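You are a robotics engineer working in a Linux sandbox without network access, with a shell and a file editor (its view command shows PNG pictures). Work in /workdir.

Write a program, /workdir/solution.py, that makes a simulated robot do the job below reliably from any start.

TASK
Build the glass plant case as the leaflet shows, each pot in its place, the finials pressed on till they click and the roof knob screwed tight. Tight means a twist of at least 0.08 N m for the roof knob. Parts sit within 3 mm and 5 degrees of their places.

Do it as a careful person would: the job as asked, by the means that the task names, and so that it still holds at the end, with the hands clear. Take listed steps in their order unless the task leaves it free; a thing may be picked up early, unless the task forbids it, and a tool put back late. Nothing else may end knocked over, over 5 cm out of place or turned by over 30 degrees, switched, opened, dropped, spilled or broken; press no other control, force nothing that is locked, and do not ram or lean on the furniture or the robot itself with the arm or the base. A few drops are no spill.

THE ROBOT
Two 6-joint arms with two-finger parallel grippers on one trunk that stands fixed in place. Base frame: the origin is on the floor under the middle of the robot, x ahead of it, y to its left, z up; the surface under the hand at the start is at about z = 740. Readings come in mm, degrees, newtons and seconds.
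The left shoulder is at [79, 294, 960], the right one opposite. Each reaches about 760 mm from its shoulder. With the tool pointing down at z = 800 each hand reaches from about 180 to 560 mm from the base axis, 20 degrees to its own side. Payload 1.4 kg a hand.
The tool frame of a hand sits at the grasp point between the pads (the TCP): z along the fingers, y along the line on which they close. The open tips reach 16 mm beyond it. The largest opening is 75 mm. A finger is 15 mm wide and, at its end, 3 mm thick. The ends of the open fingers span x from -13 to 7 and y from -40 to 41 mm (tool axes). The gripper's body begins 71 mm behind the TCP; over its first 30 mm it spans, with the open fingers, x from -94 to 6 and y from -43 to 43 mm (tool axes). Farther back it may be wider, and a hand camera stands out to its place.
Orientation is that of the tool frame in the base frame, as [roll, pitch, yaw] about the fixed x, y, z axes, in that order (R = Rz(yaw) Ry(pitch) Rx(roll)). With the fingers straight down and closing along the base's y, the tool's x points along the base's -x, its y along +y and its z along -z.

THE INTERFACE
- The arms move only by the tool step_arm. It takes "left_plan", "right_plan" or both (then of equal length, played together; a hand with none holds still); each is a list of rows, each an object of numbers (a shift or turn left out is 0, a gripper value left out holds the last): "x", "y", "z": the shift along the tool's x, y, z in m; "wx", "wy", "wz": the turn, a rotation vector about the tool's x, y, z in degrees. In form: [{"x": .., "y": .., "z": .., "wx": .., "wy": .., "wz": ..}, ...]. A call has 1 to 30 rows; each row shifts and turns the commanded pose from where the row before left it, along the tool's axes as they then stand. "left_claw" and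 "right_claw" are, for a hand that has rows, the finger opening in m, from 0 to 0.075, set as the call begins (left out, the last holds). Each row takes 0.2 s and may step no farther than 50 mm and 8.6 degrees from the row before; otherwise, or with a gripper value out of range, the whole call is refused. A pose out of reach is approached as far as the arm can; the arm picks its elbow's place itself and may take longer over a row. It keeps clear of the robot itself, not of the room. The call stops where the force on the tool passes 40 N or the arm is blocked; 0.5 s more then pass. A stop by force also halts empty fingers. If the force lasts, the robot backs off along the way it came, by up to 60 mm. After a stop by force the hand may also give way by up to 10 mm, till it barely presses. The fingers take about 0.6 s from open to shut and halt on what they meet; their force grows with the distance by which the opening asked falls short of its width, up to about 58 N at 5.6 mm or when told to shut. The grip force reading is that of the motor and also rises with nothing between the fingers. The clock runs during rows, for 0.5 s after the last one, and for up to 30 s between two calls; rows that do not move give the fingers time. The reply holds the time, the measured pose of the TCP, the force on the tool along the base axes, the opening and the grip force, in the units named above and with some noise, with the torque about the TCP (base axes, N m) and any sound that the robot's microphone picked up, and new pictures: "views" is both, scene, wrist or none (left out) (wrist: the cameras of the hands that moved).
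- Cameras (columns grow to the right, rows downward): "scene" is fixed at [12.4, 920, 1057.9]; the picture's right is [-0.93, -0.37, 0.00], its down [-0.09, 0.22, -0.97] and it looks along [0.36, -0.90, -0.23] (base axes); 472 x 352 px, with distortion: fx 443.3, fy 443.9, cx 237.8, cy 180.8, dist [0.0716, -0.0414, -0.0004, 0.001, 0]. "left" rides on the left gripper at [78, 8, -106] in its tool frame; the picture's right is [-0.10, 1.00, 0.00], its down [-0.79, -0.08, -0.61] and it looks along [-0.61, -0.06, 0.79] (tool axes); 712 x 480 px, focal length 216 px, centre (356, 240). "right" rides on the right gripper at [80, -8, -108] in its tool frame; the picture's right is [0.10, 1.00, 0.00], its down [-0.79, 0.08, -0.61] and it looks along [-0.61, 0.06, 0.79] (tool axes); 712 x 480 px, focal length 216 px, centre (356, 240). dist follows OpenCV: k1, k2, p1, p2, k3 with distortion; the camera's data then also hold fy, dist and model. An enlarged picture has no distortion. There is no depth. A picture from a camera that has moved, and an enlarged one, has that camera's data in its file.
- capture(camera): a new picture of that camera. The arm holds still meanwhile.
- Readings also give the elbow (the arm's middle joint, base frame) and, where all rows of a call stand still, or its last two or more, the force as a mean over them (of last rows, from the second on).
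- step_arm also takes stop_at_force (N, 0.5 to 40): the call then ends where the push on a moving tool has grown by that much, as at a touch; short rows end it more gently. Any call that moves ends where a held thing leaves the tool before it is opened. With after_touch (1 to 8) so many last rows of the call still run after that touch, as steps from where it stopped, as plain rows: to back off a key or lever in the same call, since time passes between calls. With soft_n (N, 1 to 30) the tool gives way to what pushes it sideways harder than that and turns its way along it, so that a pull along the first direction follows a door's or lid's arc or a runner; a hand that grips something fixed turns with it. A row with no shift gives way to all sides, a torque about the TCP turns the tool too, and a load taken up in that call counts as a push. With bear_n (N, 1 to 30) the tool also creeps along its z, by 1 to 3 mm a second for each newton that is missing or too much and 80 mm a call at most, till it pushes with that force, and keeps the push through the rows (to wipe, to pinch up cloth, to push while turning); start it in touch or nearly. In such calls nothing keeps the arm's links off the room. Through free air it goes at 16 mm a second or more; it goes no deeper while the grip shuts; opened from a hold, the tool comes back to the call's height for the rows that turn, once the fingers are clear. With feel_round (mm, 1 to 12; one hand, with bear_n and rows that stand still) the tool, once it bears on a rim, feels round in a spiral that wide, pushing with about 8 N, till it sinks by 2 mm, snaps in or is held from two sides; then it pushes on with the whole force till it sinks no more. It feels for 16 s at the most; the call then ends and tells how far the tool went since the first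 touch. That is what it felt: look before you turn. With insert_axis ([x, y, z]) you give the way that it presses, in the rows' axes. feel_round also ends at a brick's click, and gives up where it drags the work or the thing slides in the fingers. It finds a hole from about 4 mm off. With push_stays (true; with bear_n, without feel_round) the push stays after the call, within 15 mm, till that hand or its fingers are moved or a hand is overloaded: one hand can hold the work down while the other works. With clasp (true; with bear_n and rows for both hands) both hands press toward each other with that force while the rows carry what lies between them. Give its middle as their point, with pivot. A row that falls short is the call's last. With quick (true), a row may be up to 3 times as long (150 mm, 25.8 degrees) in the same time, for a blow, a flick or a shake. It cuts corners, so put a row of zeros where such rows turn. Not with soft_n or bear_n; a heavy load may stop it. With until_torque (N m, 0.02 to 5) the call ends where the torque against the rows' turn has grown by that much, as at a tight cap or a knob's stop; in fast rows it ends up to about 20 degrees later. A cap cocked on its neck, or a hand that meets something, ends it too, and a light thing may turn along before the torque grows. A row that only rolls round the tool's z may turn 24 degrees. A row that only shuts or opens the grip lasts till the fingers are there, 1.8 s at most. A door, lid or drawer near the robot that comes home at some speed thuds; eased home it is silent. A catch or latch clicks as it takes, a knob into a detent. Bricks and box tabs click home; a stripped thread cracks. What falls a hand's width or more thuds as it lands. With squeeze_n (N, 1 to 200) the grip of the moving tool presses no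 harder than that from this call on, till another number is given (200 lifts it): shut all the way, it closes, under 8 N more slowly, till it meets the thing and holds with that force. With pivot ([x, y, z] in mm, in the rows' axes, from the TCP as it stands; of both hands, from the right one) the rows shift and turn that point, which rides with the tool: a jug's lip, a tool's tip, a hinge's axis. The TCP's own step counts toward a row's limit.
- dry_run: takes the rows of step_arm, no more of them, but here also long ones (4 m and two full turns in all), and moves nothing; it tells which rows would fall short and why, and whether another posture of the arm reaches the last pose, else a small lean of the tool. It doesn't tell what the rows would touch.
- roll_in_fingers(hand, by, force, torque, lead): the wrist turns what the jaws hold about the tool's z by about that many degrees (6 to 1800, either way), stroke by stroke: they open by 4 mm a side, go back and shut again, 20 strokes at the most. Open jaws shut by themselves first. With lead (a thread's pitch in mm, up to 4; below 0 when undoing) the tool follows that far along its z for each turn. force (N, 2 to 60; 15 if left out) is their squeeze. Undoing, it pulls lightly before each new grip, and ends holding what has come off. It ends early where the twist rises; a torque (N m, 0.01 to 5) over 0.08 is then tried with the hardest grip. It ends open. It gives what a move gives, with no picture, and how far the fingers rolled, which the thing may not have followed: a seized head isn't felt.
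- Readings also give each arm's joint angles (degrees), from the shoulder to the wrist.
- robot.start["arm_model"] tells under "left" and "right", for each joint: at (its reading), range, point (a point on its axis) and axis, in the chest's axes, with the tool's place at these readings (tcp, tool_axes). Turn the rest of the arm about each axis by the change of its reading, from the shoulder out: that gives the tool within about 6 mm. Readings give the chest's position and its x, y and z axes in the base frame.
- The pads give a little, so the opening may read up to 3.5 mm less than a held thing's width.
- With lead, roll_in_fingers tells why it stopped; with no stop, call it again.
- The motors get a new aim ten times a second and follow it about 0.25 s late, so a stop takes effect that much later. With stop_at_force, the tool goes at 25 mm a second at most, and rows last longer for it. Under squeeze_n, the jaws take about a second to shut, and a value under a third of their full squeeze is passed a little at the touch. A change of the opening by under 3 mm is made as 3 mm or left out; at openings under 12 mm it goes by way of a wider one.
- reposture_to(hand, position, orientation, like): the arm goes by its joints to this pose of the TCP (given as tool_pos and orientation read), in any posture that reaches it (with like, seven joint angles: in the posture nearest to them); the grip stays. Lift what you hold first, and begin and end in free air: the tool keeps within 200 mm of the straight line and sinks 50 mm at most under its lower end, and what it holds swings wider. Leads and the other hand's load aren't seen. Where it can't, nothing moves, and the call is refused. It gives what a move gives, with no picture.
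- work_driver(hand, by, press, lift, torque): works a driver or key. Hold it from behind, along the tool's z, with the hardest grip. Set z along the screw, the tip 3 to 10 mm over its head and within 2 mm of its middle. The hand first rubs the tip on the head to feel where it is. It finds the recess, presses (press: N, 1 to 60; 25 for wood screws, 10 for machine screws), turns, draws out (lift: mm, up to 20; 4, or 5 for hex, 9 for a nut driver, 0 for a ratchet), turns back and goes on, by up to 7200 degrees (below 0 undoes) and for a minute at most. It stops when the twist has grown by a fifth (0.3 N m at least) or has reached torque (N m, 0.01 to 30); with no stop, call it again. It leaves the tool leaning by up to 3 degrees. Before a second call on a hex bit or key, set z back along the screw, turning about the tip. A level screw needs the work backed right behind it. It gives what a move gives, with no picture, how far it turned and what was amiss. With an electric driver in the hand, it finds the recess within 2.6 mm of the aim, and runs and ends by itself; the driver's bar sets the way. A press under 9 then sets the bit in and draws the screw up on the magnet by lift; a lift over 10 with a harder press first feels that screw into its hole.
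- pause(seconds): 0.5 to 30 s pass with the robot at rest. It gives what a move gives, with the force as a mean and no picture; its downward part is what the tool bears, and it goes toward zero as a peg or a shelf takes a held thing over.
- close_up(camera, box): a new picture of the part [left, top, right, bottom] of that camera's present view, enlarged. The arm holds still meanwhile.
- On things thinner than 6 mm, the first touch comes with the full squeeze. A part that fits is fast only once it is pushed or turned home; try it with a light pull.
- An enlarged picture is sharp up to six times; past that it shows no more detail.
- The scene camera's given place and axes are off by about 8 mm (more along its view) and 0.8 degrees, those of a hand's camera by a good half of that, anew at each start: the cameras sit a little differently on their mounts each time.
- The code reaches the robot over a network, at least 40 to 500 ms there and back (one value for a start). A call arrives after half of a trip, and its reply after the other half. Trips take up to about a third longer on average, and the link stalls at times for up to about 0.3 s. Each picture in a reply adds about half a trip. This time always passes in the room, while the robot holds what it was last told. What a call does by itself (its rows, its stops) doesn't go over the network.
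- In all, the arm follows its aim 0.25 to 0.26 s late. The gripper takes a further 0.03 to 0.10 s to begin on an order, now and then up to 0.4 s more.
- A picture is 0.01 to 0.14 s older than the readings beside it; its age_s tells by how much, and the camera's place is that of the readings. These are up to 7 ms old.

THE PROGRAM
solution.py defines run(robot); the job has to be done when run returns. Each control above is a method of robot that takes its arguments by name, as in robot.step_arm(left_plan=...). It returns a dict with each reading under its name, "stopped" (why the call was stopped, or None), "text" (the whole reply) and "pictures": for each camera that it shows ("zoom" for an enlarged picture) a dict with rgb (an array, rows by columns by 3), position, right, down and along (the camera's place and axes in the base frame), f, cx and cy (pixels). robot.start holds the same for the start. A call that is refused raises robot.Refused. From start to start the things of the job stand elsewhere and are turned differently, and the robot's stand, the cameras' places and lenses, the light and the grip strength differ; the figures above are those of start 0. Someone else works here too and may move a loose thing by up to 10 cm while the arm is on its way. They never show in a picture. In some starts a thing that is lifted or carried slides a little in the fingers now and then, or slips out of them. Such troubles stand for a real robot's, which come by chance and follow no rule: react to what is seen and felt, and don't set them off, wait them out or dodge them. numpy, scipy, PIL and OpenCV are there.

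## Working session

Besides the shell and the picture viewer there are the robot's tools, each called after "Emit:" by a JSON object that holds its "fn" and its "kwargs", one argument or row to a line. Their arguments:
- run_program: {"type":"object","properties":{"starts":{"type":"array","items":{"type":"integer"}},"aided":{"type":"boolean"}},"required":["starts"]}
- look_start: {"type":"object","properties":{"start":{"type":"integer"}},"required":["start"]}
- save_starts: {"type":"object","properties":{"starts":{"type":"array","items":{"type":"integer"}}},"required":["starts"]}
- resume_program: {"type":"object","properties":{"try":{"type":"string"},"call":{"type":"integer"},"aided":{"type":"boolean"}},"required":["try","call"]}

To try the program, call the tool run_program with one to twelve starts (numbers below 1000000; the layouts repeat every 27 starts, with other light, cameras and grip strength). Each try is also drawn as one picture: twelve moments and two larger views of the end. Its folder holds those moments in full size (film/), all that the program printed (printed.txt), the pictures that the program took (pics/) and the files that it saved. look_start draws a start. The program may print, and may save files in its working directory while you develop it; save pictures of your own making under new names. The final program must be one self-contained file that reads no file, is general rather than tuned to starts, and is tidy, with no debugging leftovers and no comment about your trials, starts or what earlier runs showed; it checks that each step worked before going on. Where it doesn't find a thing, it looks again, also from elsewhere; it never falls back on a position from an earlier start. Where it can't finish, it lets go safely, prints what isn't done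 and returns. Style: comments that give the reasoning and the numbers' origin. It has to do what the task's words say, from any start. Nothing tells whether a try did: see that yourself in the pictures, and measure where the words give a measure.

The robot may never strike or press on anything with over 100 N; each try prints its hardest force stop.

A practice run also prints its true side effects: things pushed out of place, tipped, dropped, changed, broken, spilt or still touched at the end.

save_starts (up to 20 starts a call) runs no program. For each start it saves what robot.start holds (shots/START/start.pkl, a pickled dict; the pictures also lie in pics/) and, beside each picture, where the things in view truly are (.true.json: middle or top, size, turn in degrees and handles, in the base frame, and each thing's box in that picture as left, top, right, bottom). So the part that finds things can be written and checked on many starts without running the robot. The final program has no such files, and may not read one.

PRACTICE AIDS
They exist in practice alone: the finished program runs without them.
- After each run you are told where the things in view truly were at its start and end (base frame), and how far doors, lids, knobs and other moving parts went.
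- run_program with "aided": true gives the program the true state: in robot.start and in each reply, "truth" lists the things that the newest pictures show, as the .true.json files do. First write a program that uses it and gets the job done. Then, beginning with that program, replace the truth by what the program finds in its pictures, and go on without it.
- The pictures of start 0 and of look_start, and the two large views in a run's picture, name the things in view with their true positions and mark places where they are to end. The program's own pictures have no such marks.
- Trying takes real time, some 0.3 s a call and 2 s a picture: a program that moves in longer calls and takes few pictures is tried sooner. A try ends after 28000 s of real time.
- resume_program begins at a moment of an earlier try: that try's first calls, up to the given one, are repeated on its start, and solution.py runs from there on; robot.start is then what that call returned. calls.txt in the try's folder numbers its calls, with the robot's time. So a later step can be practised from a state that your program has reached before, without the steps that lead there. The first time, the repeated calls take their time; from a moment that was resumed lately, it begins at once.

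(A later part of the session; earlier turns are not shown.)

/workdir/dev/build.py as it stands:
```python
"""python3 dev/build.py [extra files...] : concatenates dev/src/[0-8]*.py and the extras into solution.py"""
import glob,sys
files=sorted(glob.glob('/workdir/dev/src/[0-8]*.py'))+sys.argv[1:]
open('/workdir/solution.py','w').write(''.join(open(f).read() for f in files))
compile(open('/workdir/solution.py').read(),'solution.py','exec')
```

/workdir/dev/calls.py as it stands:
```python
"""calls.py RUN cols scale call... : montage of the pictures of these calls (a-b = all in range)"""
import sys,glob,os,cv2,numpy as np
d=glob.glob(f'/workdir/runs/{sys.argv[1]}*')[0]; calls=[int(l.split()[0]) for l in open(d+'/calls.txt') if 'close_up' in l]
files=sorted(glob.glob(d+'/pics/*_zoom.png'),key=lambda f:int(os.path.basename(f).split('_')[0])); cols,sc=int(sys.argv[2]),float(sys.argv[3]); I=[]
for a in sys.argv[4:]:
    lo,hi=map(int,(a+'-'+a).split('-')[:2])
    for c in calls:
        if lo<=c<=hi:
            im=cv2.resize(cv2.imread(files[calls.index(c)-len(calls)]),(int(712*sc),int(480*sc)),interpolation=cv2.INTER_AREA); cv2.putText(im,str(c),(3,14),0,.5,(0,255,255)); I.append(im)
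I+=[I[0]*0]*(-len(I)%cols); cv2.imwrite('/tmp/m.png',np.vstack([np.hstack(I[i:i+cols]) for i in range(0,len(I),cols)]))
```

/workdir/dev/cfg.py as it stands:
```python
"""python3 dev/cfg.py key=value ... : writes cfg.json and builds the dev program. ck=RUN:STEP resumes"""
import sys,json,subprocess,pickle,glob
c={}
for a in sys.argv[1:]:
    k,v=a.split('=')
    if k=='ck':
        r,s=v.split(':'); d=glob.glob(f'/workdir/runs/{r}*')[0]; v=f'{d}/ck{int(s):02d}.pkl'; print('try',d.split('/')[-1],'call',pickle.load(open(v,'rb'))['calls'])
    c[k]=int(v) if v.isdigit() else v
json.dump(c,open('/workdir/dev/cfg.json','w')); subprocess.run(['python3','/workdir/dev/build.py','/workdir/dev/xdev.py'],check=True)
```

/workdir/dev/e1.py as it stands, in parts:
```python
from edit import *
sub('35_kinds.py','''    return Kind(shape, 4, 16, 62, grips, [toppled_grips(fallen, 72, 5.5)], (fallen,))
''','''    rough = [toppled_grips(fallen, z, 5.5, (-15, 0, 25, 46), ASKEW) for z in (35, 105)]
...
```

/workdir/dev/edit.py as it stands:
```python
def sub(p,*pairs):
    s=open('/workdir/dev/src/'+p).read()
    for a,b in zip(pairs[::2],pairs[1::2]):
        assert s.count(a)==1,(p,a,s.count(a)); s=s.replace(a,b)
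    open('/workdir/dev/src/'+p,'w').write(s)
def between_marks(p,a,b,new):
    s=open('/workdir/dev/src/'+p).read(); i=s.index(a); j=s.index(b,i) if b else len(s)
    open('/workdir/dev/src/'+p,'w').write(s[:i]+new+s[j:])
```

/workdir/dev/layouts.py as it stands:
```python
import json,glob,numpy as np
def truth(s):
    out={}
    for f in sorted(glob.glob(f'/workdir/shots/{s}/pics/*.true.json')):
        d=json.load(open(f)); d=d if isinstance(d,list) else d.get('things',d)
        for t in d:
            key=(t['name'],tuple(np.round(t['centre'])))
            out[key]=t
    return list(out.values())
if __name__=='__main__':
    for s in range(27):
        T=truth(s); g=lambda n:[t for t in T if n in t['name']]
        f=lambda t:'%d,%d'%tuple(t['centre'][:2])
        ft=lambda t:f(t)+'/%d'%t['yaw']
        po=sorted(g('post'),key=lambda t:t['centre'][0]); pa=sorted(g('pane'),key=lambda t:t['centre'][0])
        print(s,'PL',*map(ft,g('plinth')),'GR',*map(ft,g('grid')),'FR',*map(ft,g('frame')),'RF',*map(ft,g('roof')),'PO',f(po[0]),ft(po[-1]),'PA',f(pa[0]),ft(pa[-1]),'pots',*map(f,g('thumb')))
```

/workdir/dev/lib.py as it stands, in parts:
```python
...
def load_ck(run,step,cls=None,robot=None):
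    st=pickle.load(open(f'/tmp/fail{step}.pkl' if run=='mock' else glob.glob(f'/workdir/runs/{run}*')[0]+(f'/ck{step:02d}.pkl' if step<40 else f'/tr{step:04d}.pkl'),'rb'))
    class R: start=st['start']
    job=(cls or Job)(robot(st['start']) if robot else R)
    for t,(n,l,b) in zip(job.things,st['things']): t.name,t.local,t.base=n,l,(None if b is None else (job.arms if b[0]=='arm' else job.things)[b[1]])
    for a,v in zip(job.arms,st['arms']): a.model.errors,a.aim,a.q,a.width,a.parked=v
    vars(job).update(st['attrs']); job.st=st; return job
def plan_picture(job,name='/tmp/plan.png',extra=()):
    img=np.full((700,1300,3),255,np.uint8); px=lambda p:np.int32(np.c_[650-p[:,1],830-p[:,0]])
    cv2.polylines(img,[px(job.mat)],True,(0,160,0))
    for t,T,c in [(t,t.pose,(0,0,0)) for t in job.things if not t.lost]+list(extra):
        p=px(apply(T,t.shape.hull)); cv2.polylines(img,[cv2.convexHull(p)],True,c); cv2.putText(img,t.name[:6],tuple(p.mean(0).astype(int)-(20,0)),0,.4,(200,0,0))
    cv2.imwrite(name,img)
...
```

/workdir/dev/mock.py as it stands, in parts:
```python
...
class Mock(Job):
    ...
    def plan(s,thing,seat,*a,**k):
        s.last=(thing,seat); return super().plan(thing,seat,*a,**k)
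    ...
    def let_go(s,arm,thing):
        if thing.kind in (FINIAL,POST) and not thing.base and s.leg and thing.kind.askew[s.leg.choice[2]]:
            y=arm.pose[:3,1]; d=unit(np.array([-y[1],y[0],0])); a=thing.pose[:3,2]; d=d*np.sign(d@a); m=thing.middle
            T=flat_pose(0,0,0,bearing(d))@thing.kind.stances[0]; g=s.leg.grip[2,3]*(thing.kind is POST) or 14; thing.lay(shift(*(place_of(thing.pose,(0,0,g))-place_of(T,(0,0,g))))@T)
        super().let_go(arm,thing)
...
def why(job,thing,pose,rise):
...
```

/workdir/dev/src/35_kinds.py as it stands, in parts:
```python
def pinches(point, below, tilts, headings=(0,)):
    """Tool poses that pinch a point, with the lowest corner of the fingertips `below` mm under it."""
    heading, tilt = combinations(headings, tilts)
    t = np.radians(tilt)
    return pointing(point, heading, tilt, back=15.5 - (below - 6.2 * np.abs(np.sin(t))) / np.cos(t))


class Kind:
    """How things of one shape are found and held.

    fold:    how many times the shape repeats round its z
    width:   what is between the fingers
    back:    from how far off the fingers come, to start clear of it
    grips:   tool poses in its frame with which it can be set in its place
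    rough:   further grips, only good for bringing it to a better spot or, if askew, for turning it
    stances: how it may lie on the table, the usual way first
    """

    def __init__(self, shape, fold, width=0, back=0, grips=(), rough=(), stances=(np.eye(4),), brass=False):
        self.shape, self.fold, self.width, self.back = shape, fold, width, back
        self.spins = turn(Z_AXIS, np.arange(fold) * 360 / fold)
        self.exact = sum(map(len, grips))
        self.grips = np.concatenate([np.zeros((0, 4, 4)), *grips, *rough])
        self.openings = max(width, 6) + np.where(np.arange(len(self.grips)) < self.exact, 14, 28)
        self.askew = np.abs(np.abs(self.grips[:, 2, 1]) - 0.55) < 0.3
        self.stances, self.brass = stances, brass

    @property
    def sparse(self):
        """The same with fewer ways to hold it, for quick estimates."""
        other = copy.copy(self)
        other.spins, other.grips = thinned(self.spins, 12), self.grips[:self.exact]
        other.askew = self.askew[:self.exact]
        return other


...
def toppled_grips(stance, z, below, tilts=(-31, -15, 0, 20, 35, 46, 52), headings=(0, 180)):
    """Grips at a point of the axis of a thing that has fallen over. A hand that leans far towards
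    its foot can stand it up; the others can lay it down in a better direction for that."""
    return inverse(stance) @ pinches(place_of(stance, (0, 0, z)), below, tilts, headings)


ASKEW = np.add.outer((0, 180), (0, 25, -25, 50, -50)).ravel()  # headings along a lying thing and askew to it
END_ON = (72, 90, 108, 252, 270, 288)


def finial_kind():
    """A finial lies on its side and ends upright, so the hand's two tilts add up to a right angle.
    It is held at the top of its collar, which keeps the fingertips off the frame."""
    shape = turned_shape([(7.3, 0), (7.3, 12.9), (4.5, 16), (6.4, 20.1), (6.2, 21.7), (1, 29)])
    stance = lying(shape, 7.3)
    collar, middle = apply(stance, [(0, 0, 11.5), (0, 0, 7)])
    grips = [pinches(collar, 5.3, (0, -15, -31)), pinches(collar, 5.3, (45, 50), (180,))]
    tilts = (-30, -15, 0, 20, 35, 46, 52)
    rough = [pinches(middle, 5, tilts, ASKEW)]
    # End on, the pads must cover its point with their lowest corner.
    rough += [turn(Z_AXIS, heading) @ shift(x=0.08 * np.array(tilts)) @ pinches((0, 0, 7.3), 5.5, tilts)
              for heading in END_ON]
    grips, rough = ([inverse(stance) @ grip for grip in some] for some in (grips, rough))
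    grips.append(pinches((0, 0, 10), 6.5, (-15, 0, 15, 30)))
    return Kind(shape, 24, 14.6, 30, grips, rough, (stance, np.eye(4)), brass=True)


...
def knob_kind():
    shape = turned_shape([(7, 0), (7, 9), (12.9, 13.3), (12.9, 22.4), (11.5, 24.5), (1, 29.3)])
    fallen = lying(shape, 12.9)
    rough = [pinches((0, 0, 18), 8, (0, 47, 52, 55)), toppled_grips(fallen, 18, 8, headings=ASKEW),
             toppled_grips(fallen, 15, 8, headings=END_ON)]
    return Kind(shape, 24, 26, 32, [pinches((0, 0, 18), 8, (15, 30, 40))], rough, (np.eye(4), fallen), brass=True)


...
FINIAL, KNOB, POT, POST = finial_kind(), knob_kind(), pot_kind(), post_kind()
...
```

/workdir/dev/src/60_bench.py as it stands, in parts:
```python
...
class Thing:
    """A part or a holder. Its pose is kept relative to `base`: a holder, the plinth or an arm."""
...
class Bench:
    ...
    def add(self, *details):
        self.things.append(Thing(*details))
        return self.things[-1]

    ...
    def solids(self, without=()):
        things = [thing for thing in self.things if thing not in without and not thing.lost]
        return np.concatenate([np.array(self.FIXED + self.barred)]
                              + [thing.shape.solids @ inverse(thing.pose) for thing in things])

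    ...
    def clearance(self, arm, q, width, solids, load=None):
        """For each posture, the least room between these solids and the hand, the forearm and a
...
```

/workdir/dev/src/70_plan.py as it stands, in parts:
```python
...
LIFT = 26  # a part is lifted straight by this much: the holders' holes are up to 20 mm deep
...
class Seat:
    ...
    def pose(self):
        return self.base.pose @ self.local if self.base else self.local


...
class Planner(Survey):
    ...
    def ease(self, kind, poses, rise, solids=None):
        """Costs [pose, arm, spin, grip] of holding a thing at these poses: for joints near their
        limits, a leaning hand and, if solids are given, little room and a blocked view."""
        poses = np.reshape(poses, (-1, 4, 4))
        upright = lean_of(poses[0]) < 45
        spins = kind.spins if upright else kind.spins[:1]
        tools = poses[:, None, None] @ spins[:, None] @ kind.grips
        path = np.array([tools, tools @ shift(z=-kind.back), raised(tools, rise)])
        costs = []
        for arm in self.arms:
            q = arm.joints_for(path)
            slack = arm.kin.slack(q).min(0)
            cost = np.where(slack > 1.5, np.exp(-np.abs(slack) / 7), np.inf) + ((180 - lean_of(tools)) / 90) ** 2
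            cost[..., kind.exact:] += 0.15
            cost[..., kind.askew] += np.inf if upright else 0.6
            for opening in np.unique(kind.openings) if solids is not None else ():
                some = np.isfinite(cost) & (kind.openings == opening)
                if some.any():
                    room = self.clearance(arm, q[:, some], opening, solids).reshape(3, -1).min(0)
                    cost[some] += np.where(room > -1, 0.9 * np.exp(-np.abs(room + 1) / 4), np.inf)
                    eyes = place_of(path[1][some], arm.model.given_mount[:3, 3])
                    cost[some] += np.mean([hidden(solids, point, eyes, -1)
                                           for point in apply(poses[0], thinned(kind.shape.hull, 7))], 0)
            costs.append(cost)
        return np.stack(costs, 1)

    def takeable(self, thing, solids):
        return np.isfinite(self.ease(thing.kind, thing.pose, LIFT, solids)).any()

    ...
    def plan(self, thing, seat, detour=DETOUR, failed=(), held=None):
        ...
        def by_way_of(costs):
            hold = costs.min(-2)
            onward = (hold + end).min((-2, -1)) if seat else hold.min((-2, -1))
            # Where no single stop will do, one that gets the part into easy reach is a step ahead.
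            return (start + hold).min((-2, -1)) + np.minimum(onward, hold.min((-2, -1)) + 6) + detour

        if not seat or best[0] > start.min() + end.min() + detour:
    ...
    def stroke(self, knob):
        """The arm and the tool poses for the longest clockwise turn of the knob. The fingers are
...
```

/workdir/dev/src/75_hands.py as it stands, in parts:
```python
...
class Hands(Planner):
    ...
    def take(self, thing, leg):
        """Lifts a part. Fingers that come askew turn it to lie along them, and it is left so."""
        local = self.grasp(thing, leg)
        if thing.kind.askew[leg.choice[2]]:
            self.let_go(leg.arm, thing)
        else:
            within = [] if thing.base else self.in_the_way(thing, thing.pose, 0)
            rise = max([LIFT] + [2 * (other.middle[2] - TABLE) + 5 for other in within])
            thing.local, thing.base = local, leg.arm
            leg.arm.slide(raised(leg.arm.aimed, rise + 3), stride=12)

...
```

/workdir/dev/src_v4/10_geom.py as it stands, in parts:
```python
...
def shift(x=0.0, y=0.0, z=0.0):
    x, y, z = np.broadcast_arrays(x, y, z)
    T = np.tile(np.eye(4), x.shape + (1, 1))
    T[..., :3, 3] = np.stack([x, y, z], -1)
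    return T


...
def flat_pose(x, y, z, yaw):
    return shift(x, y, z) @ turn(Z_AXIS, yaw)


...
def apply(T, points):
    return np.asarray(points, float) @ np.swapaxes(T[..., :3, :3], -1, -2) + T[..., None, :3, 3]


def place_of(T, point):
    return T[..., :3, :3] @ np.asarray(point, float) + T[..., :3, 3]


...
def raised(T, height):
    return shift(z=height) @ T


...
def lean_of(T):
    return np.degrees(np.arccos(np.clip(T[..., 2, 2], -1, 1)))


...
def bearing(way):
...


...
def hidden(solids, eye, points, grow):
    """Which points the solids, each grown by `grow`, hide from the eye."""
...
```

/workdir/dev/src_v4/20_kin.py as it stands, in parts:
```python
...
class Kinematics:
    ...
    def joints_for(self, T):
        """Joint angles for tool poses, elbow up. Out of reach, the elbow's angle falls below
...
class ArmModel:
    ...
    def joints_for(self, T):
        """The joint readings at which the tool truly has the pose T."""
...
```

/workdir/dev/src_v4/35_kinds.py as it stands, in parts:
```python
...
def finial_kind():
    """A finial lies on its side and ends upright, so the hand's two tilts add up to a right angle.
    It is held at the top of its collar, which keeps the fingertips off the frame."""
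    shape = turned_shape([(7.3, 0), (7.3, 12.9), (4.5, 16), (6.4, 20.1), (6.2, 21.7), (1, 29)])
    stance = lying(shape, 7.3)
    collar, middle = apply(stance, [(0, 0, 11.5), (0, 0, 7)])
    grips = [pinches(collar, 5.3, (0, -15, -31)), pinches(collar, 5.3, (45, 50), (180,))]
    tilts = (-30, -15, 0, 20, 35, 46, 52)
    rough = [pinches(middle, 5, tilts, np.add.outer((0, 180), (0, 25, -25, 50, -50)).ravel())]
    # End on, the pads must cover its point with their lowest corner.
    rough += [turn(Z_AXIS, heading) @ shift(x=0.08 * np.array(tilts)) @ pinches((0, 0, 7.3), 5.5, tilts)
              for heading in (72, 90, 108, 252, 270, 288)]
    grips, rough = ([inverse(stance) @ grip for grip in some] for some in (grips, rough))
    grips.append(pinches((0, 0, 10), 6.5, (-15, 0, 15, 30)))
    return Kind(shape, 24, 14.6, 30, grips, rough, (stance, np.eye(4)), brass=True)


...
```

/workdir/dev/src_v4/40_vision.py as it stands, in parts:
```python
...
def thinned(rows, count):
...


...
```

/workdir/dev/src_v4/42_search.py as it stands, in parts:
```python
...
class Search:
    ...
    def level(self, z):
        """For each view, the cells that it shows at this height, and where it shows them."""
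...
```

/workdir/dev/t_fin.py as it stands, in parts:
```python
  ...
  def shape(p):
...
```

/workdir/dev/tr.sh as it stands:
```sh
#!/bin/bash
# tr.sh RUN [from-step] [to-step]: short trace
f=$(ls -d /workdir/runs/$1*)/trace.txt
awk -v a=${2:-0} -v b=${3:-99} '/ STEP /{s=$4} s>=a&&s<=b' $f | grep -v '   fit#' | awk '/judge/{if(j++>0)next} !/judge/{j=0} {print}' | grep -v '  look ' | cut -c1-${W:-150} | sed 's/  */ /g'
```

```bash
cd /workdir; cat runs/043_start43/trace.txt | cut -c1-150; cd dev; python3 calls.py 043 3 0.6 636-647
```

```text
[0 536s] begin 04:53:44
[635 536s] STEP 23 the knob
[635 548s]  leg knob left from [226.  74. 761.] lean 31 to [284. 449. 761.] lean 31 table
[637 553s]   look [222.  72. 753.]
[637 553s]     judge knob 0.81 [215.54  83.51 751.79] [0.51 0.38 0.12]
[639 555s]    fit#1 knob sh 0.84 n 82 su 0.9 d [-1.09  1.51  0.62  0.09  0.07  0.13] sd [0.38 0.06 0.05 0.24 0.33 0.34]
[645 571s]  leg knob left from [227.  73. 761.] lean 31 to [477. 448. 761.] lean 31 table
[647 576s]   look [223.  71. 753.]
[647 576s]     judge knob 0.81 [226.31  86.08 751.76] [0.5  0.38 0.12]
[647 576s]   TROUBLE no hand can carry the knob
[647 577s]   TROUBLE no hand can carry the knob
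[647 577s]   TROUBLE no hand can carry the knob
[647 577s]   TROUBLE no hand can carry the knob
[647 577s]   TROUBLE no hand can carry the knob
[647 578s]   TROUBLE no hand can carry the knob
```

View /tmp/m.png

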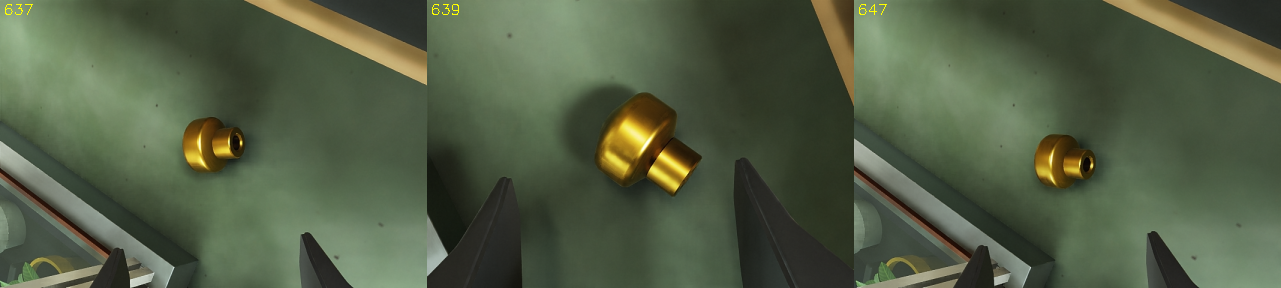

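```bash
cd /workdir/dev; python3 - <<'E'
from edit import *
sub('35_kinds.py', """ASKEW = np.add.outer((0, 180), (0, 25, -25, 50, -50)).ravel()  # headings along a lying thing and askew to it
END_ON = (72, 90, 108, 252, 270, 288)
""", """ASKEW = np.add.outer((0, 180), (0, 25, -25, 50, -50)).ravel()  # headings along a lying thing and askew to it
""", "              for heading in END_ON]", "              for heading in (72, 90, 108, 252, 270, 288)]",
"""    rough = [pinches((0, 0, 18), 8, (0, 47, 52, 55)), toppled_grips(fallen, 18, 8, headings=ASKEW),
             toppled_grips(fallen, 15, 8, headings=END_ON)]
""", """    rough = [pinches((0, 0, 18), 8, (0, 47, 52, 55)), toppled_grips(fallen, 17, 8, headings=range(0, 360, 15))]
""", "bringing it to a better spot or, if askew, for turning it", "bringing it to a better spot or for turning it")
sub('75_hands.py', '''"""Lifts a part. Fingers that come askew turn it to lie along them, and it is left so."""''', '''"""Lifts a part. Fingers that come askew turn a slender one to lie along them, and it is left so."""''',
"        if thing.kind.askew[leg.choice[2]]:", "        if thing.kind.askew[leg.choice[2]] and thing.kind in (FINIAL, POST):")
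E
cat > t1.py <<'E'
from mock import *
job=load_ck('043',647); k=job.knob; print(why(job,k,k.pose,LIFT))
t=time.time(); l=job.plan(k,job.seats[KNOB]); print(time.time()-t)
A=k.pose@l.grip; B=l.seat.pose@l.spin@l.grip; print(l.arm.hand,l.choice,k.kind.askew[l.choice[2]],l.grip[2,1],A[:3,3],180-lean_of(A),B[:3,3],180-lean_of(B),lean_of(l.seat.pose))
for xy in [(222,72),(232,75),(240,80)]:
    print(xy,[int(job.takeable(Thing('',KNOB,flat_pose(*xy,740,y)@KNOB.stances[1]),job.solids([k]))) for y in range(0,360,15)],job.takeable(Thing('',KNOB,flat_pose(*xy,740,0)),job.solids([k])))
E
./py t1.py
```

```text
194 in reach, 2 free; l g77 sl3:4 fix1 l g70 sl22:-1 post r g78 sl2:-2 frame
14.23608660697937
left (np.int64(0), np.int64(0), np.int64(70)) True -0.7071067811865476 [235.05  75.3  761.38] 30.99999999999997 [232.33 332.82 761.38] 30.99999999999997 90.0
(222, 72) [1, 1, 1, 1, 1, 1, 1, 1, 1, 1, 1, 1, 1, 1, 1, 1, 1, 1, 1, 1, 1, 1, 1, 1] True
(232, 75) [1, 1, 1, 1, 1, 1, 1, 1, 1, 1, 1, 1, 1, 1, 1, 1, 1, 1, 1, 1, 1, 1, 1, 1] True
(240, 80) [1, 1, 1, 1, 1, 1, 1, 1, 1, 1, 1, 1, 1, 1, 1, 1, 1, 1, 1, 1, 1, 1, 1, 1] True
```

```bash
cd /workdir/dev; python3 - <<'E'
from edit import *
between_marks('70_plan.py', "        upright = lean_of(poses[0]) < 45\n", "    def takeable(", '''        upright = lean_of(poses[0]) < 45
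        spins = kind.spins if upright else kind.spins[:1]
        usable = kind.level | (not upright)
        tools = poses[:, None, None] @ spins[:, None] @ kind.grips[usable]
        path = np.array([tools, tools @ shift(z=-kind.back), raised(tools, rise)])
        costs = np.full((len(poses), 2, len(spins), len(usable)), np.inf)
        for index, arm in enumerate(self.arms):
            q = arm.joints_for(path)
            slack = arm.kin.slack(q).min(0)
            cost = np.where(slack > 1.5, np.exp(-np.abs(slack) / 7), np.inf) + ((180 - lean_of(tools)) / 90) ** 2
            for opening in np.unique(kind.openings) if solids is not None else ():
                some = np.isfinite(cost) & (kind.openings[usable] == opening)
                if some.any():
                    room = self.clearance(arm, q[:, some], opening, solids).reshape(3, -1).min(0)
                    cost[some] += np.where(room > -1, 0.9 * np.exp(-np.abs(room + 1) / 4), np.inf)
                    eyes = place_of(path[1][some], arm.model.given_mount[:3, 3])
                    cost[some] += np.mean([hidden(solids, point, eyes, -1)
                                           for point in apply(poses[0], thinned(kind.shape.hull, 7))], 0)
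            costs[:, index][..., usable] = cost
        costs[..., kind.exact:] += 0.15
        return costs + 0.6 * kind.askew

''')
sub('70_plan.py', """            # Where no single stop will do, one that gets the part into easy reach is a step ahead.
            return (start + hold).min((-2, -1)) + np.minimum(onward, hold.min((-2, -1)) + 6) + detour
""", """            # Where no single stop will do, one that gets the part into easy reach is a step ahead,
            # the more so if it can be stood upright from there.
            ahead = (hold + np.where(kind.level & (lean_of(kind.grips) > 120), 4, 6)).min((-2, -1))
            return (start + hold).min((-2, -1)) + np.minimum(onward, ahead) + detour
""")
sub('35_kinds.py', """        self.askew = np.abs(np.abs(self.grips[:, 2, 1]) - 0.55) < 0.3
""", """        slant = np.abs(self.grips[:, 2, 1])  # of the line on which the fingers close, to its z
        self.level, self.askew = slant < 0.25, (slant >= 0.25) & (slant < 0.85)
""", "        other.askew = self.askew[:self.exact]\n", "        other.level, other.askew = self.level[:self.exact], self.askew[:self.exact]\n")
E
./py t1.py; sed -i 's/if thing.kind in (FINIAL,POST) and not thing.base and s.leg/if thing.kind in (FINIAL,POST) and not thing.base and s.leg/' mock.py
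(timeout 550 ./py mock.py drop=post,pot,knob 5 3 > /tmp/m6.txt 2>&1 &  timeout 550 ./py mock.py drop=post,knob 26 12 > /tmp/m5.txt 2>&1; wait); cat /tmp/m6.txt /tmp/m5.txt | cut -c1-400
cd /workdir;  python3 dev/cfg.py ck=042:30 halt=8 keep=1
```

```text
194 in reach, 2 free; l g77 sl3:4 fix1 l g70 sl22:-1 post r g78 sl2:-2 frame
4.415072917938232
left (np.int64(0), np.int64(0), np.int64(77)) True -0.49999999999999994 [233.75  75.61 761.38] 30.99999999999997 [363.46 357.97 761.38] 30.99999999999997 90.0
(222, 72) [1, 1, 1, 1, 1, 1, 1, 1, 1, 1, 1, 1, 1, 1, 1, 1, 1, 1, 1, 1, 1, 1, 1, 1] True
(232, 75) [1, 1, 1, 1, 1, 1, 1, 1, 1, 1, 1, 1, 1, 1, 1, 1, 1, 1, 1, 1, 1, 1, 1, 1] True
(240, 80) [1, 1, 1, 1, 1, 1, 1, 1, 1, 1, 1, 1, 1, 1, 1, 1, 1, 1, 1, 1, 1, 1, 1, 1] True
5 FAIL 8 no hand can carry the post @[363. 247.] HERE 46 in reach, 0 free; l g47 sl29:-2 plinth l g40 sl27:-2 plinth l g41 sl41:-4 plinth THERE 83 in reach, 39 free; r g5 sl16:35 orange pot l g71 sl19:34 orange pot l g6 sl5:34 orange pot | sim 512 pics 76 cpu 53 site [360. 132.] 89 rack 0 drags plin | fra1 pot16 gri1 pos1
3 FAIL 6 no hand can carry the white pot @[223. -48.] HERE 81 in reach, 0 free; r g31 sl50:-1 plinth l g31 sl34:-1 plinth r g55 sl2:-4 plinth THERE 729 in reach, 38 free; l g1 sl24:8 plinth l g1 sl9:7 grid l g1 sl29:7 blue pot | sim 364 pics 53 cpu 42 site [329.  -7.] 88 rack 0 drags | gri1 pot13
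26 OK | sim 1479 pics 176 cpu 65 site [360. 108.] 85 rack 0 drags plin pane pane | kno4 pot6 gri1 pos13 pos~2 pan4 fra1 fin5 fin~1 roo1
12 FAIL 9 no hand can carry the post @[529.  48.] HERE 29 in reach, 0 free; l g65 sl8:-2 plinth l g34 sl32:-4 orange pot l g30 sl21:-5 plinth THERE 72 in reach, 30 free; l g7 sl32:41 blue pot r g7 sl56:41 blue pot l g6 sl36:33 blue pot | sim 341 pics 53 cpu 21 site [420.  84.] 109 rack 0 drags plin | gri1 pot4 kno2 pos4 pos~1
try 042_start43 call 635
```

Emit:
{"fn": "resume_program", "kwargs": {
  "try": "042_start43",
  "call": 635
}}

```text
start 43: the program ran to its end; ended at 1323 s after 119 calls; force stops 0; side effects: none; picture: runs/044_start43/film.png
truly, at the start (base frame, mm): case plinth middle [365.0, -16.0, 752.0], turned -89.0 degrees; pot grid middle [243.0, 233.0, 758.0], turned 50.0 degrees; orange thumb pot middle [466.0, 451.0, 773.0], turned 154.0 degrees; blue thumb pot middle [337.0, 400.0, 773.0], turned 71.0 degrees; yellow thumb pot middle [421.0, 382.0, 773.0], turned -56.0 degrees; white thumb pot middle [212.0, 429.0, 773.0], turned 74.0 degrees; corner post middle [276.0, -426.0, 819.0], turned -76.0 degrees; corner post middle [321.0, -415.0, 819.0], turned -76.0 degrees; corner post middle [365.0, -404.0, 819.0], turned -76.0 degrees; corner post middle [410.0, -393.0, 819.0], turned -76.0 degrees; short pane middle [363.0, 202.0, 799.0], turned -95.0 degrees; short pane middle [399.0, 199.0, 799.0], turned -95.0 degrees; long pane middle [435.0, 196.0, 799.0], turned -95.0 degrees; long pane middle [471.0, 193.0, 799.0], turned -95.0 degrees; top frame middle [271.0, -243.0, 745.0], turned -90.0 degrees; glazed roof middle [526.0, -112.0, 775.0], turned 87.0 degrees
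truly, at the end (base frame, mm): case plinth middle [365.0, -16.0, 752.0], turned -89.0 degrees; pot grid middle [366.0, -16.0, 764.0], turned 92.0 degrees; orange thumb pot middle [387.0, 21.0, 779.0], turned -154.0 degrees; blue thumb pot middle [389.0, -50.0, 779.0], turned 78.0 degrees; yellow thumb pot middle [343.0, 18.0, 779.0], turned -48.0 degrees; white thumb pot middle [344.0, -53.0, 779.0], turned -84.0 degrees; corner post middle [418.0, 65.0, 821.0], turned 1.0 degrees; corner post middle [308.0, 63.0, 821.0], turned 1.0 degrees; corner post middle [422.0, -95.0, 821.0], turned -89.0 degrees; corner post middle [312.0, -97.0, 821.0], turned -89.0 degrees; short pane middle [364.0, 64.0, 818.0], turned 1.0 degrees; short pane middle [367.0, -96.0, 818.0], turned 1.0 degrees; long pane middle [310.0, -16.0, 818.0], turned -89.0 degrees; long pane middle [420.0, -14.0, 818.0], turned -89.0 degrees; top frame middle [365.0, -16.0, 879.0], turned -89.0 degrees; glazed roof middle [365.0, -16.0, 912.0], turned 90.0 degrees
reached step 24 calls 754 real 315 cpu 15
```

```bash
cd /workdir; W=135 dev/tr.sh 044 | grep -v ' find ' | cut -c1-135; cd dev; python3 calls.py 044 6 0.3 636-754
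```

```text
[0 0s] begin 04:58:24
[635 0s] STEP 23 the knob
[635 5s] leg knob left from [226. 75. 761.] lean 31 to [453. 421. 761.] lean 31 table
[637 8s] judge knob 0.86 [213.52 84.11 752.02] [0.5 0.38 0.12]
[647 23s] lowered h 1.8 lag 6.4 F [ 2.9 -2. 3.8]
[649 28s] leg knob left from [442. 426. 759.] lean 52 to [359. 388. 765.] lean 38 table
[651 32s] judge knob 0.76 [467.78 413.24 752.23] [0.48 0.4 0.11]
[651 34s] leg knob left from [443. 415. 759.] lean 52 to [471. 356. 765.] lean 38 table
[653 36s] judge knob 0.76 [467.48 413.05 752.51] [0.48 0.4 0.11]
[663 49s] lowered h 1.2 lag 6.0 F [-3.2 0.2 5.2]
[665 52s] leg knob left from [471. 354. 767.] lean 30 to [359. -7. 971.] lean 30 plinth
[667 56s] judge knob 0.86 [478.59 347.49 739.49] [0.47 0.4 0.12]
[679 73s] lowered h -0.6 lag 6.5 F [-2.6 3.6 5.7]
[681 76s] first turn from [ 53.77 29.05 68.84 67.93 119.09 66.38]
[682 88s] first turn done, joints [ 40.04 37.26 56.15 83.83 58.1 -94.48] F [-4. 2.9 2.6] Tz 0.06
[684 91s] ! step_arm None ['left hand out of reach, approached as far as the arm can: row 5 (row 5: joint 4 at its end (1 is at the s
[691 98s] TROUBLE the fingers could not get round the knob
[692 100s] ! step_arm None ['left hand out of reach, approached as far as the arm can: row 6 (row 6: joint 4 at its end (1 is at the 
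[694 102s] judge plinth 0.88 [364. -6.15 739.81] None
[696 104s] judge knob 0.88 [364.5 -7.72 945.52] [0.5 0.38 0.11]
[751 307s] ! step_arm stopped in row 6 (left hand): the torque grew by the amount asked; the commanded pose is now the measured one [
[754 315s] STEP 24 end
```

View /tmp/m.png

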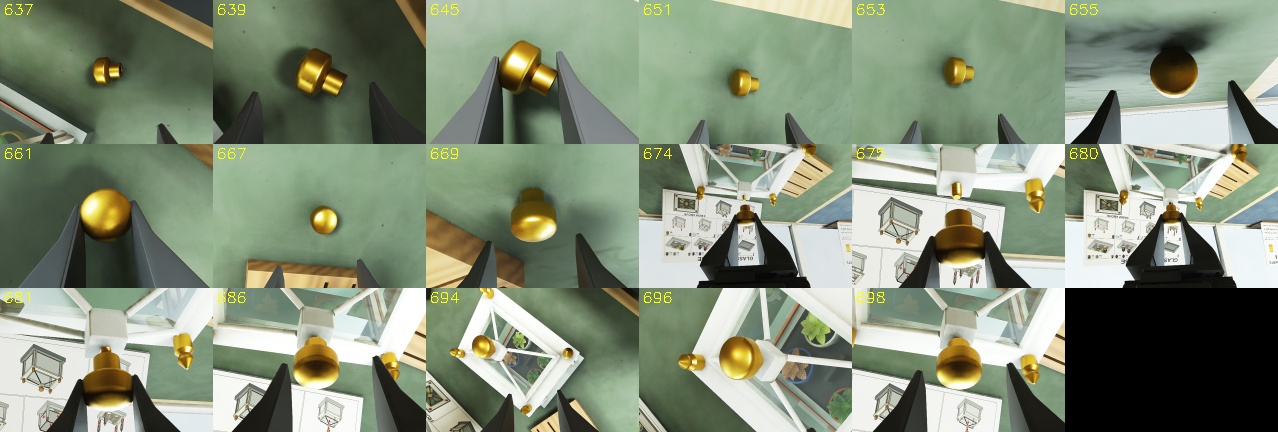

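```bash
cd /workdir; sed -n '/682 88s/,$p' runs/044_start43/trace.txt | cut -c1-330; grep -c "out of reach" runs/03[79]*/trace.txt runs/04*/trace.txt; cat > dev/t1.py <<'E'
from mock import *
job=load_ck('044',691); k=job.knob; arm,tools=job.stroke(k); print(arm.hand,len(tools),arm.kin.limits.T); print(arm.joints_for(tools[::4]),arm.joints_for(tools[0]@shift(z=-32)),job.arms[0].q, 180-lean_of(tools[0]))
E
dev/py t1.py
```

```text
[682 88s]   first turn done, joints [ 40.04  37.26  56.15  83.83  58.1  -94.48] F [-4.   2.9  2.6] Tz 0.06
[684 91s]   ! step_arm None ['left hand out of reach, approached as far as the arm can: row 5 (row 5: joint 4 at its end (1 is at the shoulder); short by 9.0 mm and 0.0 degrees)']
[686 94s]    fit#11 knob sh 0.88 n 94 su 1.3 d [ 1.7  -1.61  1.37  0.16 -0.29 -0.13] sd [0.22 0.1  0.22 0.3  0.33 1.11]
[691 98s]   TROUBLE the fingers could not get round the knob
[692 100s]   ! step_arm None ['left hand out of reach, approached as far as the arm can: row 6 (row 6: joint 4 at its end (1 is at the shoulder); short by 6.0 mm and 1.0 degrees)']
[694 102s]   look [364.  -6. 752.]
[694 102s]     judge plinth 0.88 [364.    -6.15 739.81] None
[696 104s]   look [364.  -6. 959.]
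[696 104s]     judge knob 0.88 [364.5   -7.72 945.52] [0.5  0.38 0.11]
[698 106s]    fit#12 knob sh 0.91 n 96 su 1.2 d [2.13 0.84 0.79 0.18 0.08 0.  ] sd [0.1  0.23 0.23 0.34 0.31 1.11]
[751 307s]   ! step_arm stopped in row 6 (left hand): the torque grew by the amount asked; the commanded pose is now the measured one ['stopped in row 6 (left hand): the torque grew by the amount asked; the commanded pose is now the measured one']
[754 315s] STEP 24 end
runs/037_start31/trace.txt:2
runs/039_start39/trace.txt:1
runs/040_start53/trace.txt:0
runs/041_start43/trace.txt:0
runs/042_start43/trace.txt:0
runs/043_start43/trace.txt:0
runs/044_start43/trace.txt:2
left 23 [[-148.  -88.    2.  -88.    2. -118.]
 [ 173.  118.  175.   88.  178.  118.]]
[[ 48.18  35.03  59.46  76.15 104.    65.01]
 [ 48.    32.54  63.67  69.27 100.37  40.61]
 [ 47.72  31.07  66.16  65.07  94.97  16.76]
 [ 47.39  30.75  66.72  64.12  88.75  -6.78]
 [ 47.07  31.58  65.3   66.55  82.77 -30.45]
 [ 46.83  33.53  62.01  72.06  78.06 -54.64]] [ 49.16  36.24  50.29  84.35 104.09  66.01] [ 48.54  35.79  57.94  79.2  104.29  65.08] 14.999999999999972
```

```bash
cd /workdir; cp -r dev/src dev/src_v5; python3 dev/cfg.py halt=14
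```

```text
(no output)
```

Emit:
{"fn": "run_program", "kwargs": {
  "starts": [45]
}}

```text
start 45: the program ran to its end; ended at 756 s after 504 calls; force stops 0; side effects: none; picture: runs/045_start45/film.png
truly, at the start (base frame, mm): case plinth middle [450.0, 93.0, 752.0], turned -1.0 degrees; pot grid middle [309.0, 262.0, 758.0], turned -172.0 degrees; orange thumb pot middle [295.0, 124.0, 773.0], turned 101.0 degrees; blue thumb pot middle [292.0, 365.0, 773.0], turned -22.0 degrees; yellow thumb pot middle [355.0, 475.0, 773.0], turned 75.0 degrees; white thumb pot middle [527.0, 491.0, 773.0], turned -156.0 degrees; corner post middle [322.0, -319.0, 819.0], turned -97.0 degrees; corner post middle [368.0, -325.0, 819.0], turned -97.0 degrees; corner post middle [414.0, -330.0, 819.0], turned -97.0 degrees; corner post middle [459.0, -336.0, 819.0], turned -97.0 degrees; short pane middle [433.0, 301.0, 799.0], turned -95.0 degrees; short pane middle [469.0, 298.0, 799.0], turned -95.0 degrees; long pane middle [505.0, 294.0, 799.0], turned -95.0 degrees; long pane middle [541.0, 291.0, 799.0], turned -95.0 degrees; top frame middle [324.0, -104.0, 745.0], turned -98.0 degrees; glazed roof middle [485.0, -154.0, 775.0], turned -79.0 degrees
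truly, at the end (base frame, mm): case plinth middle [359.0, 73.0, 752.0], turned -2.0 degrees; pot grid middle [359.0, 73.0, 764.0], turned 178.0 degrees; orange thumb pot middle [324.0, 98.0, 779.0], turned 91.0 degrees; blue thumb pot middle [395.0, 94.0, 779.0], turned 19.0 degrees; yellow thumb pot middle [322.0, 51.0, 779.0], turned -3.0 degrees; white thumb pot middle [394.0, 50.0, 779.0], turned -138.0 degrees; corner post middle [441.0, 125.0, 821.0], turned -2.0 degrees; corner post middle [437.0, 15.0, 821.0], turned -92.0 degrees; corner post middle [281.0, 131.0, 821.0], turned -2.0 degrees; corner post middle [277.0, 21.0, 821.0], turned -3.0 degrees; short pane middle [280.0, 76.0, 818.0], turned 88.0 degrees; short pane middle [440.0, 70.0, 818.0], turned 88.0 degrees; long pane middle [362.0, 127.0, 818.0], turned 178.0 degrees; long pane middle [357.0, 18.0, 818.0], turned 177.0 degrees; top frame middle [359.0, 73.0, 879.0], turned -2.0 degrees; glazed roof middle [485.0, -154.0, 775.0], turned -79.0 degrees
step 18 the finials call 504 line 2454, in fit_finial
    finial, pin = self.fit_next(self.finials, self.pins)
                  ~~~~~~~~~~~~~^^^^^^^^^^^^^^^^^^^^^^^^^
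  File "solution.py", line 2444, in fit_next
    self.carry(thing, seat)
    ~~~~~~~~~~^^^^^^^^^^^^^
  File "solution.py", line 2341, in carry
    self.fetch(thing, seat, detour, failed)
    ~~~~~~~~~~^^^^^^^^^^^^^^^^^^^^^^^^^^^^^
  File "solution.py", line 2304, in fetch
    leg = self.plan(thing, seat, detour, failed)
  File "solution.py", line 2576, in g
    try: r=f(self,*a,**k)
           ~^^^^^^^^^^^^^
  File "solution.py", line 1819, in plan
    raise Trouble("no hand can carry the %s" % thing.name)
<run_path>.Trouble: no hand can carry the finial
```

```bash
cd /workdir; W=135 dev/tr.sh 045 | grep -v STEP | grep -v lowered | grep -v judge | cut -c1-135; cat > dev/t1.py <<'E'
from mock import *
job=load_ck('045',504); plan_picture(job)
for k in job.finials: print(k.middle,bearing(k.pose[:,2]),lean_of(k.pose),why(job,k,k.pose,LIFT))
E
dev/py t1.py; tail -30 runs/045_start45/trace.txt | cut -c1-140
```

```text
[0 0s] begin 05:05:35
[61 80s] find pane rack True [478. 302.]
[64 87s] find post stand True [ 391. -324.]
[64 89s] find leaflet True [678. -12.]
[64 91s] find frame True [ 319. -101.]
[64 93s] find roof True [ 482. -150.]
[64 94s] find grid True [298. 265.]
[67 104s] find pot True [285. 128.] [279. 368.] [340. 480.] [511. 499.]
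[67 105s] find knob True [497. -40.]
[67 108s] find finial True [ 324. -457.] [ 261. -360.] [ 500. -419.] [158. 477.]
[67 114s] leg plinth left from [358. 82. 766.] lean 0 to [256. 68. 766.] lean 0 table
[67 117s] leg orange pot left from [285. 128. 782.] lean 0 to [263. 449. 782.] lean 0 table
[67 120s] leg orange pot left from [285. 128. 782.] lean 0 to [269. 437. 782.] lean 0 table
[94 171s] no leg
[94 171s] leg grid left from [298. 265. 772.] lean 0 to [351. 77. 778.] lean 0 plinth
[116 208s] leg orange pot left from [269. 437. 782.] lean 0 to [316. 100. 788.] lean 0 plinth
[133 245s] leg blue pot left from [279. 368. 782.] lean 0 to [388. 98. 788.] lean 0 plinth
[150 274s] leg yellow pot left from [340. 480. 782.] lean 0 to [315. 56. 788.] lean 0 plinth
[167 305s] leg white pot left from [511. 499. 782.] lean 0 to [387. 54. 788.] lean 0 plinth
[186 338s] leg post right from [ 322. -317. 857.] lean 36 to [433. 130. 859.] lean 36 plinth
[217 394s] leg post right from [ 368. -321. 857.] lean 24 to [430. 20. 859.] lean 24 plinth
[236 428s] leg post right from [ 416. -328. 857.] lean 24 to [273. 134. 859.] lean 24 plinth
[256 466s] leg post right from [ 462. -331. 857.] lean 12 to [270. 24. 859.] lean 12 plinth
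[282 499s] leg pane left from [532. 294. 819.] lean 19 to [346. 22. 838.] lean 19 plinth
[354 606s] leg pane left from [494. 298. 819.] lean 19 to [349. 132. 838.] lean 19 plinth
[383 643s] leg pane left from [459. 298. 819.] lean 23 to [432. 79. 838.] lean 23 plinth
[413 692s] leg pane left from [423. 301. 819.] lean 23 to [272. 83. 838.] lean 23 plinth
[445 752s] leg frame left from [265. -95. 757.] lean 0 to [350. 22. 891.] lean 0 plinth
[470 793s] leg finial left from [169. 477. 759.] lean 15 to [359. 382. 759.] lean 15 table
[480 811s] find finial False [0. 0.]
[486 821s] find finial False [0. 0.]
[496 838s] find finial False [0. 0.]
[504 852s] find finial True [174. 374.]
[504 853s] TROUBLE no hand can carry the finial
[504 854s] TROUBLE no hand can carry the finial
[504 855s] TROUBLE no hand can carry the finial
[504 856s] TROUBLE no hand can carry the finial
[504 858s] TROUBLE no hand can carry the finial
[504 859s] TROUBLE no hand can carry the finial
[ 324.17 -456.66  747.3 ] -4.9618965891595055 90.0 72 in reach, 26 free; r g42 sl11:6 fix0 r g41 sl21:6 fix0 r g17 sl38:5 fix0
[ 260.99 -360.24  747.3 ] -3.332244066844245 90.0 65 in reach, 33 free; r g119 sl17:5 fix0 r g17 sl46:5 fix0 r g111 sl15:5 fix0
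[ 499.51 -419.31  747.3 ] -56.73461893509285 90.0 58 in reach, 33 free; r g42 sl3:6 fix0 r g28 sl37:6 fix0 r g35 sl42:6 fix0
[174.35 374.13 754.5 ] 0.0 0.0 1457 in reach, 0 free; l g50 sl36:-4 fix1 l g50 sl33:-4 fix1 l g4 sl33:-5 fix1
[498 841s]     judge finial 0.35 [155.02 473.1  747.75] [0.52 0.36 0.12]
[498 841s]     judge finial 0.60 [185.57 439.41 753.07] [0.5  0.36 0.14]
[498 841s]     judge finial 0.64 [185.78 339.58 746.97] [0.49 0.35 0.15]
[498 841s]     judge finial 0.34 [157.32 426.71 749.5 ] [0.5  0.36 0.14]
[498 841s]     judge finial 0.46 [162.69 265.62 747.5 ] [0.49 0.34 0.17]
[498 841s]     judge finial 0.68 [186.01 404.97 753.22] [0.52 0.35 0.13]
[498 841s]     judge finial 0.35 [159.14 353.34 748.21] [0.51 0.35 0.15]
[498 841s]     judge finial 0.65 [184.56 341.98 742.78] [0.49 0.35 0.15]
[498 841s]     judge finial 0.35 [161.98 407.3  752.67] [0.52 0.35 0.13]
[500 844s]   look [172. 405. 753.]
[500 845s]     judge finial 0.43 [176.74 359.24 739.09] [0.49 0.36 0.15]
[500 845s]     judge finial 0.42 [180.61 394.64 747.97] [0.52 0.35 0.14]
[500 845s]     judge finial 0.32 [152.71 452.03 751.29] [0.51 0.36 0.14]
[500 845s]     judge finial 0.30 [171.11 440.6  738.6 ] [0.51 0.36 0.13]
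[502 849s]   look [169. 463. 748.]
[502 849s]     judge finial 0.40 [140.42 422.03 746.92] [0.49 0.36 0.15]
[502 849s]     judge finial 0.32 [171.67 471.05 738.89] [0.49 0.35 0.16]
[502 849s]     judge finial 0.43 [169.21 515.84 742.92] [0.51 0.34 0.15]
[504 851s]   look [170. 341. 743.]
[504 851s]     judge finial 0.43 [172.98 300.78 747.2 ] [0.5  0.35 0.15]
[504 851s]     judge finial 0.54 [172.95 301.67 746.93] [0.5  0.35 0.15]
[504 852s]     judge finial 0.39 [175.2  333.95 745.43] [0.5  0.34 0.16]
[504 852s]     judge finial 0.54 [174.24 374.21 740.65] [0.5  0.35 0.16]
[504 852s]  find finial True [174. 374.]
[504 853s]   TROUBLE no hand can carry the finial
[504 854s]   TROUBLE no hand can carry the finial
[504 855s]   TROUBLE no hand can carry the finial
[504 856s]   TROUBLE no hand can carry the finial
[504 858s]   TROUBLE no hand can carry the finial
[504 859s]   TROUBLE no hand can carry the finial
```

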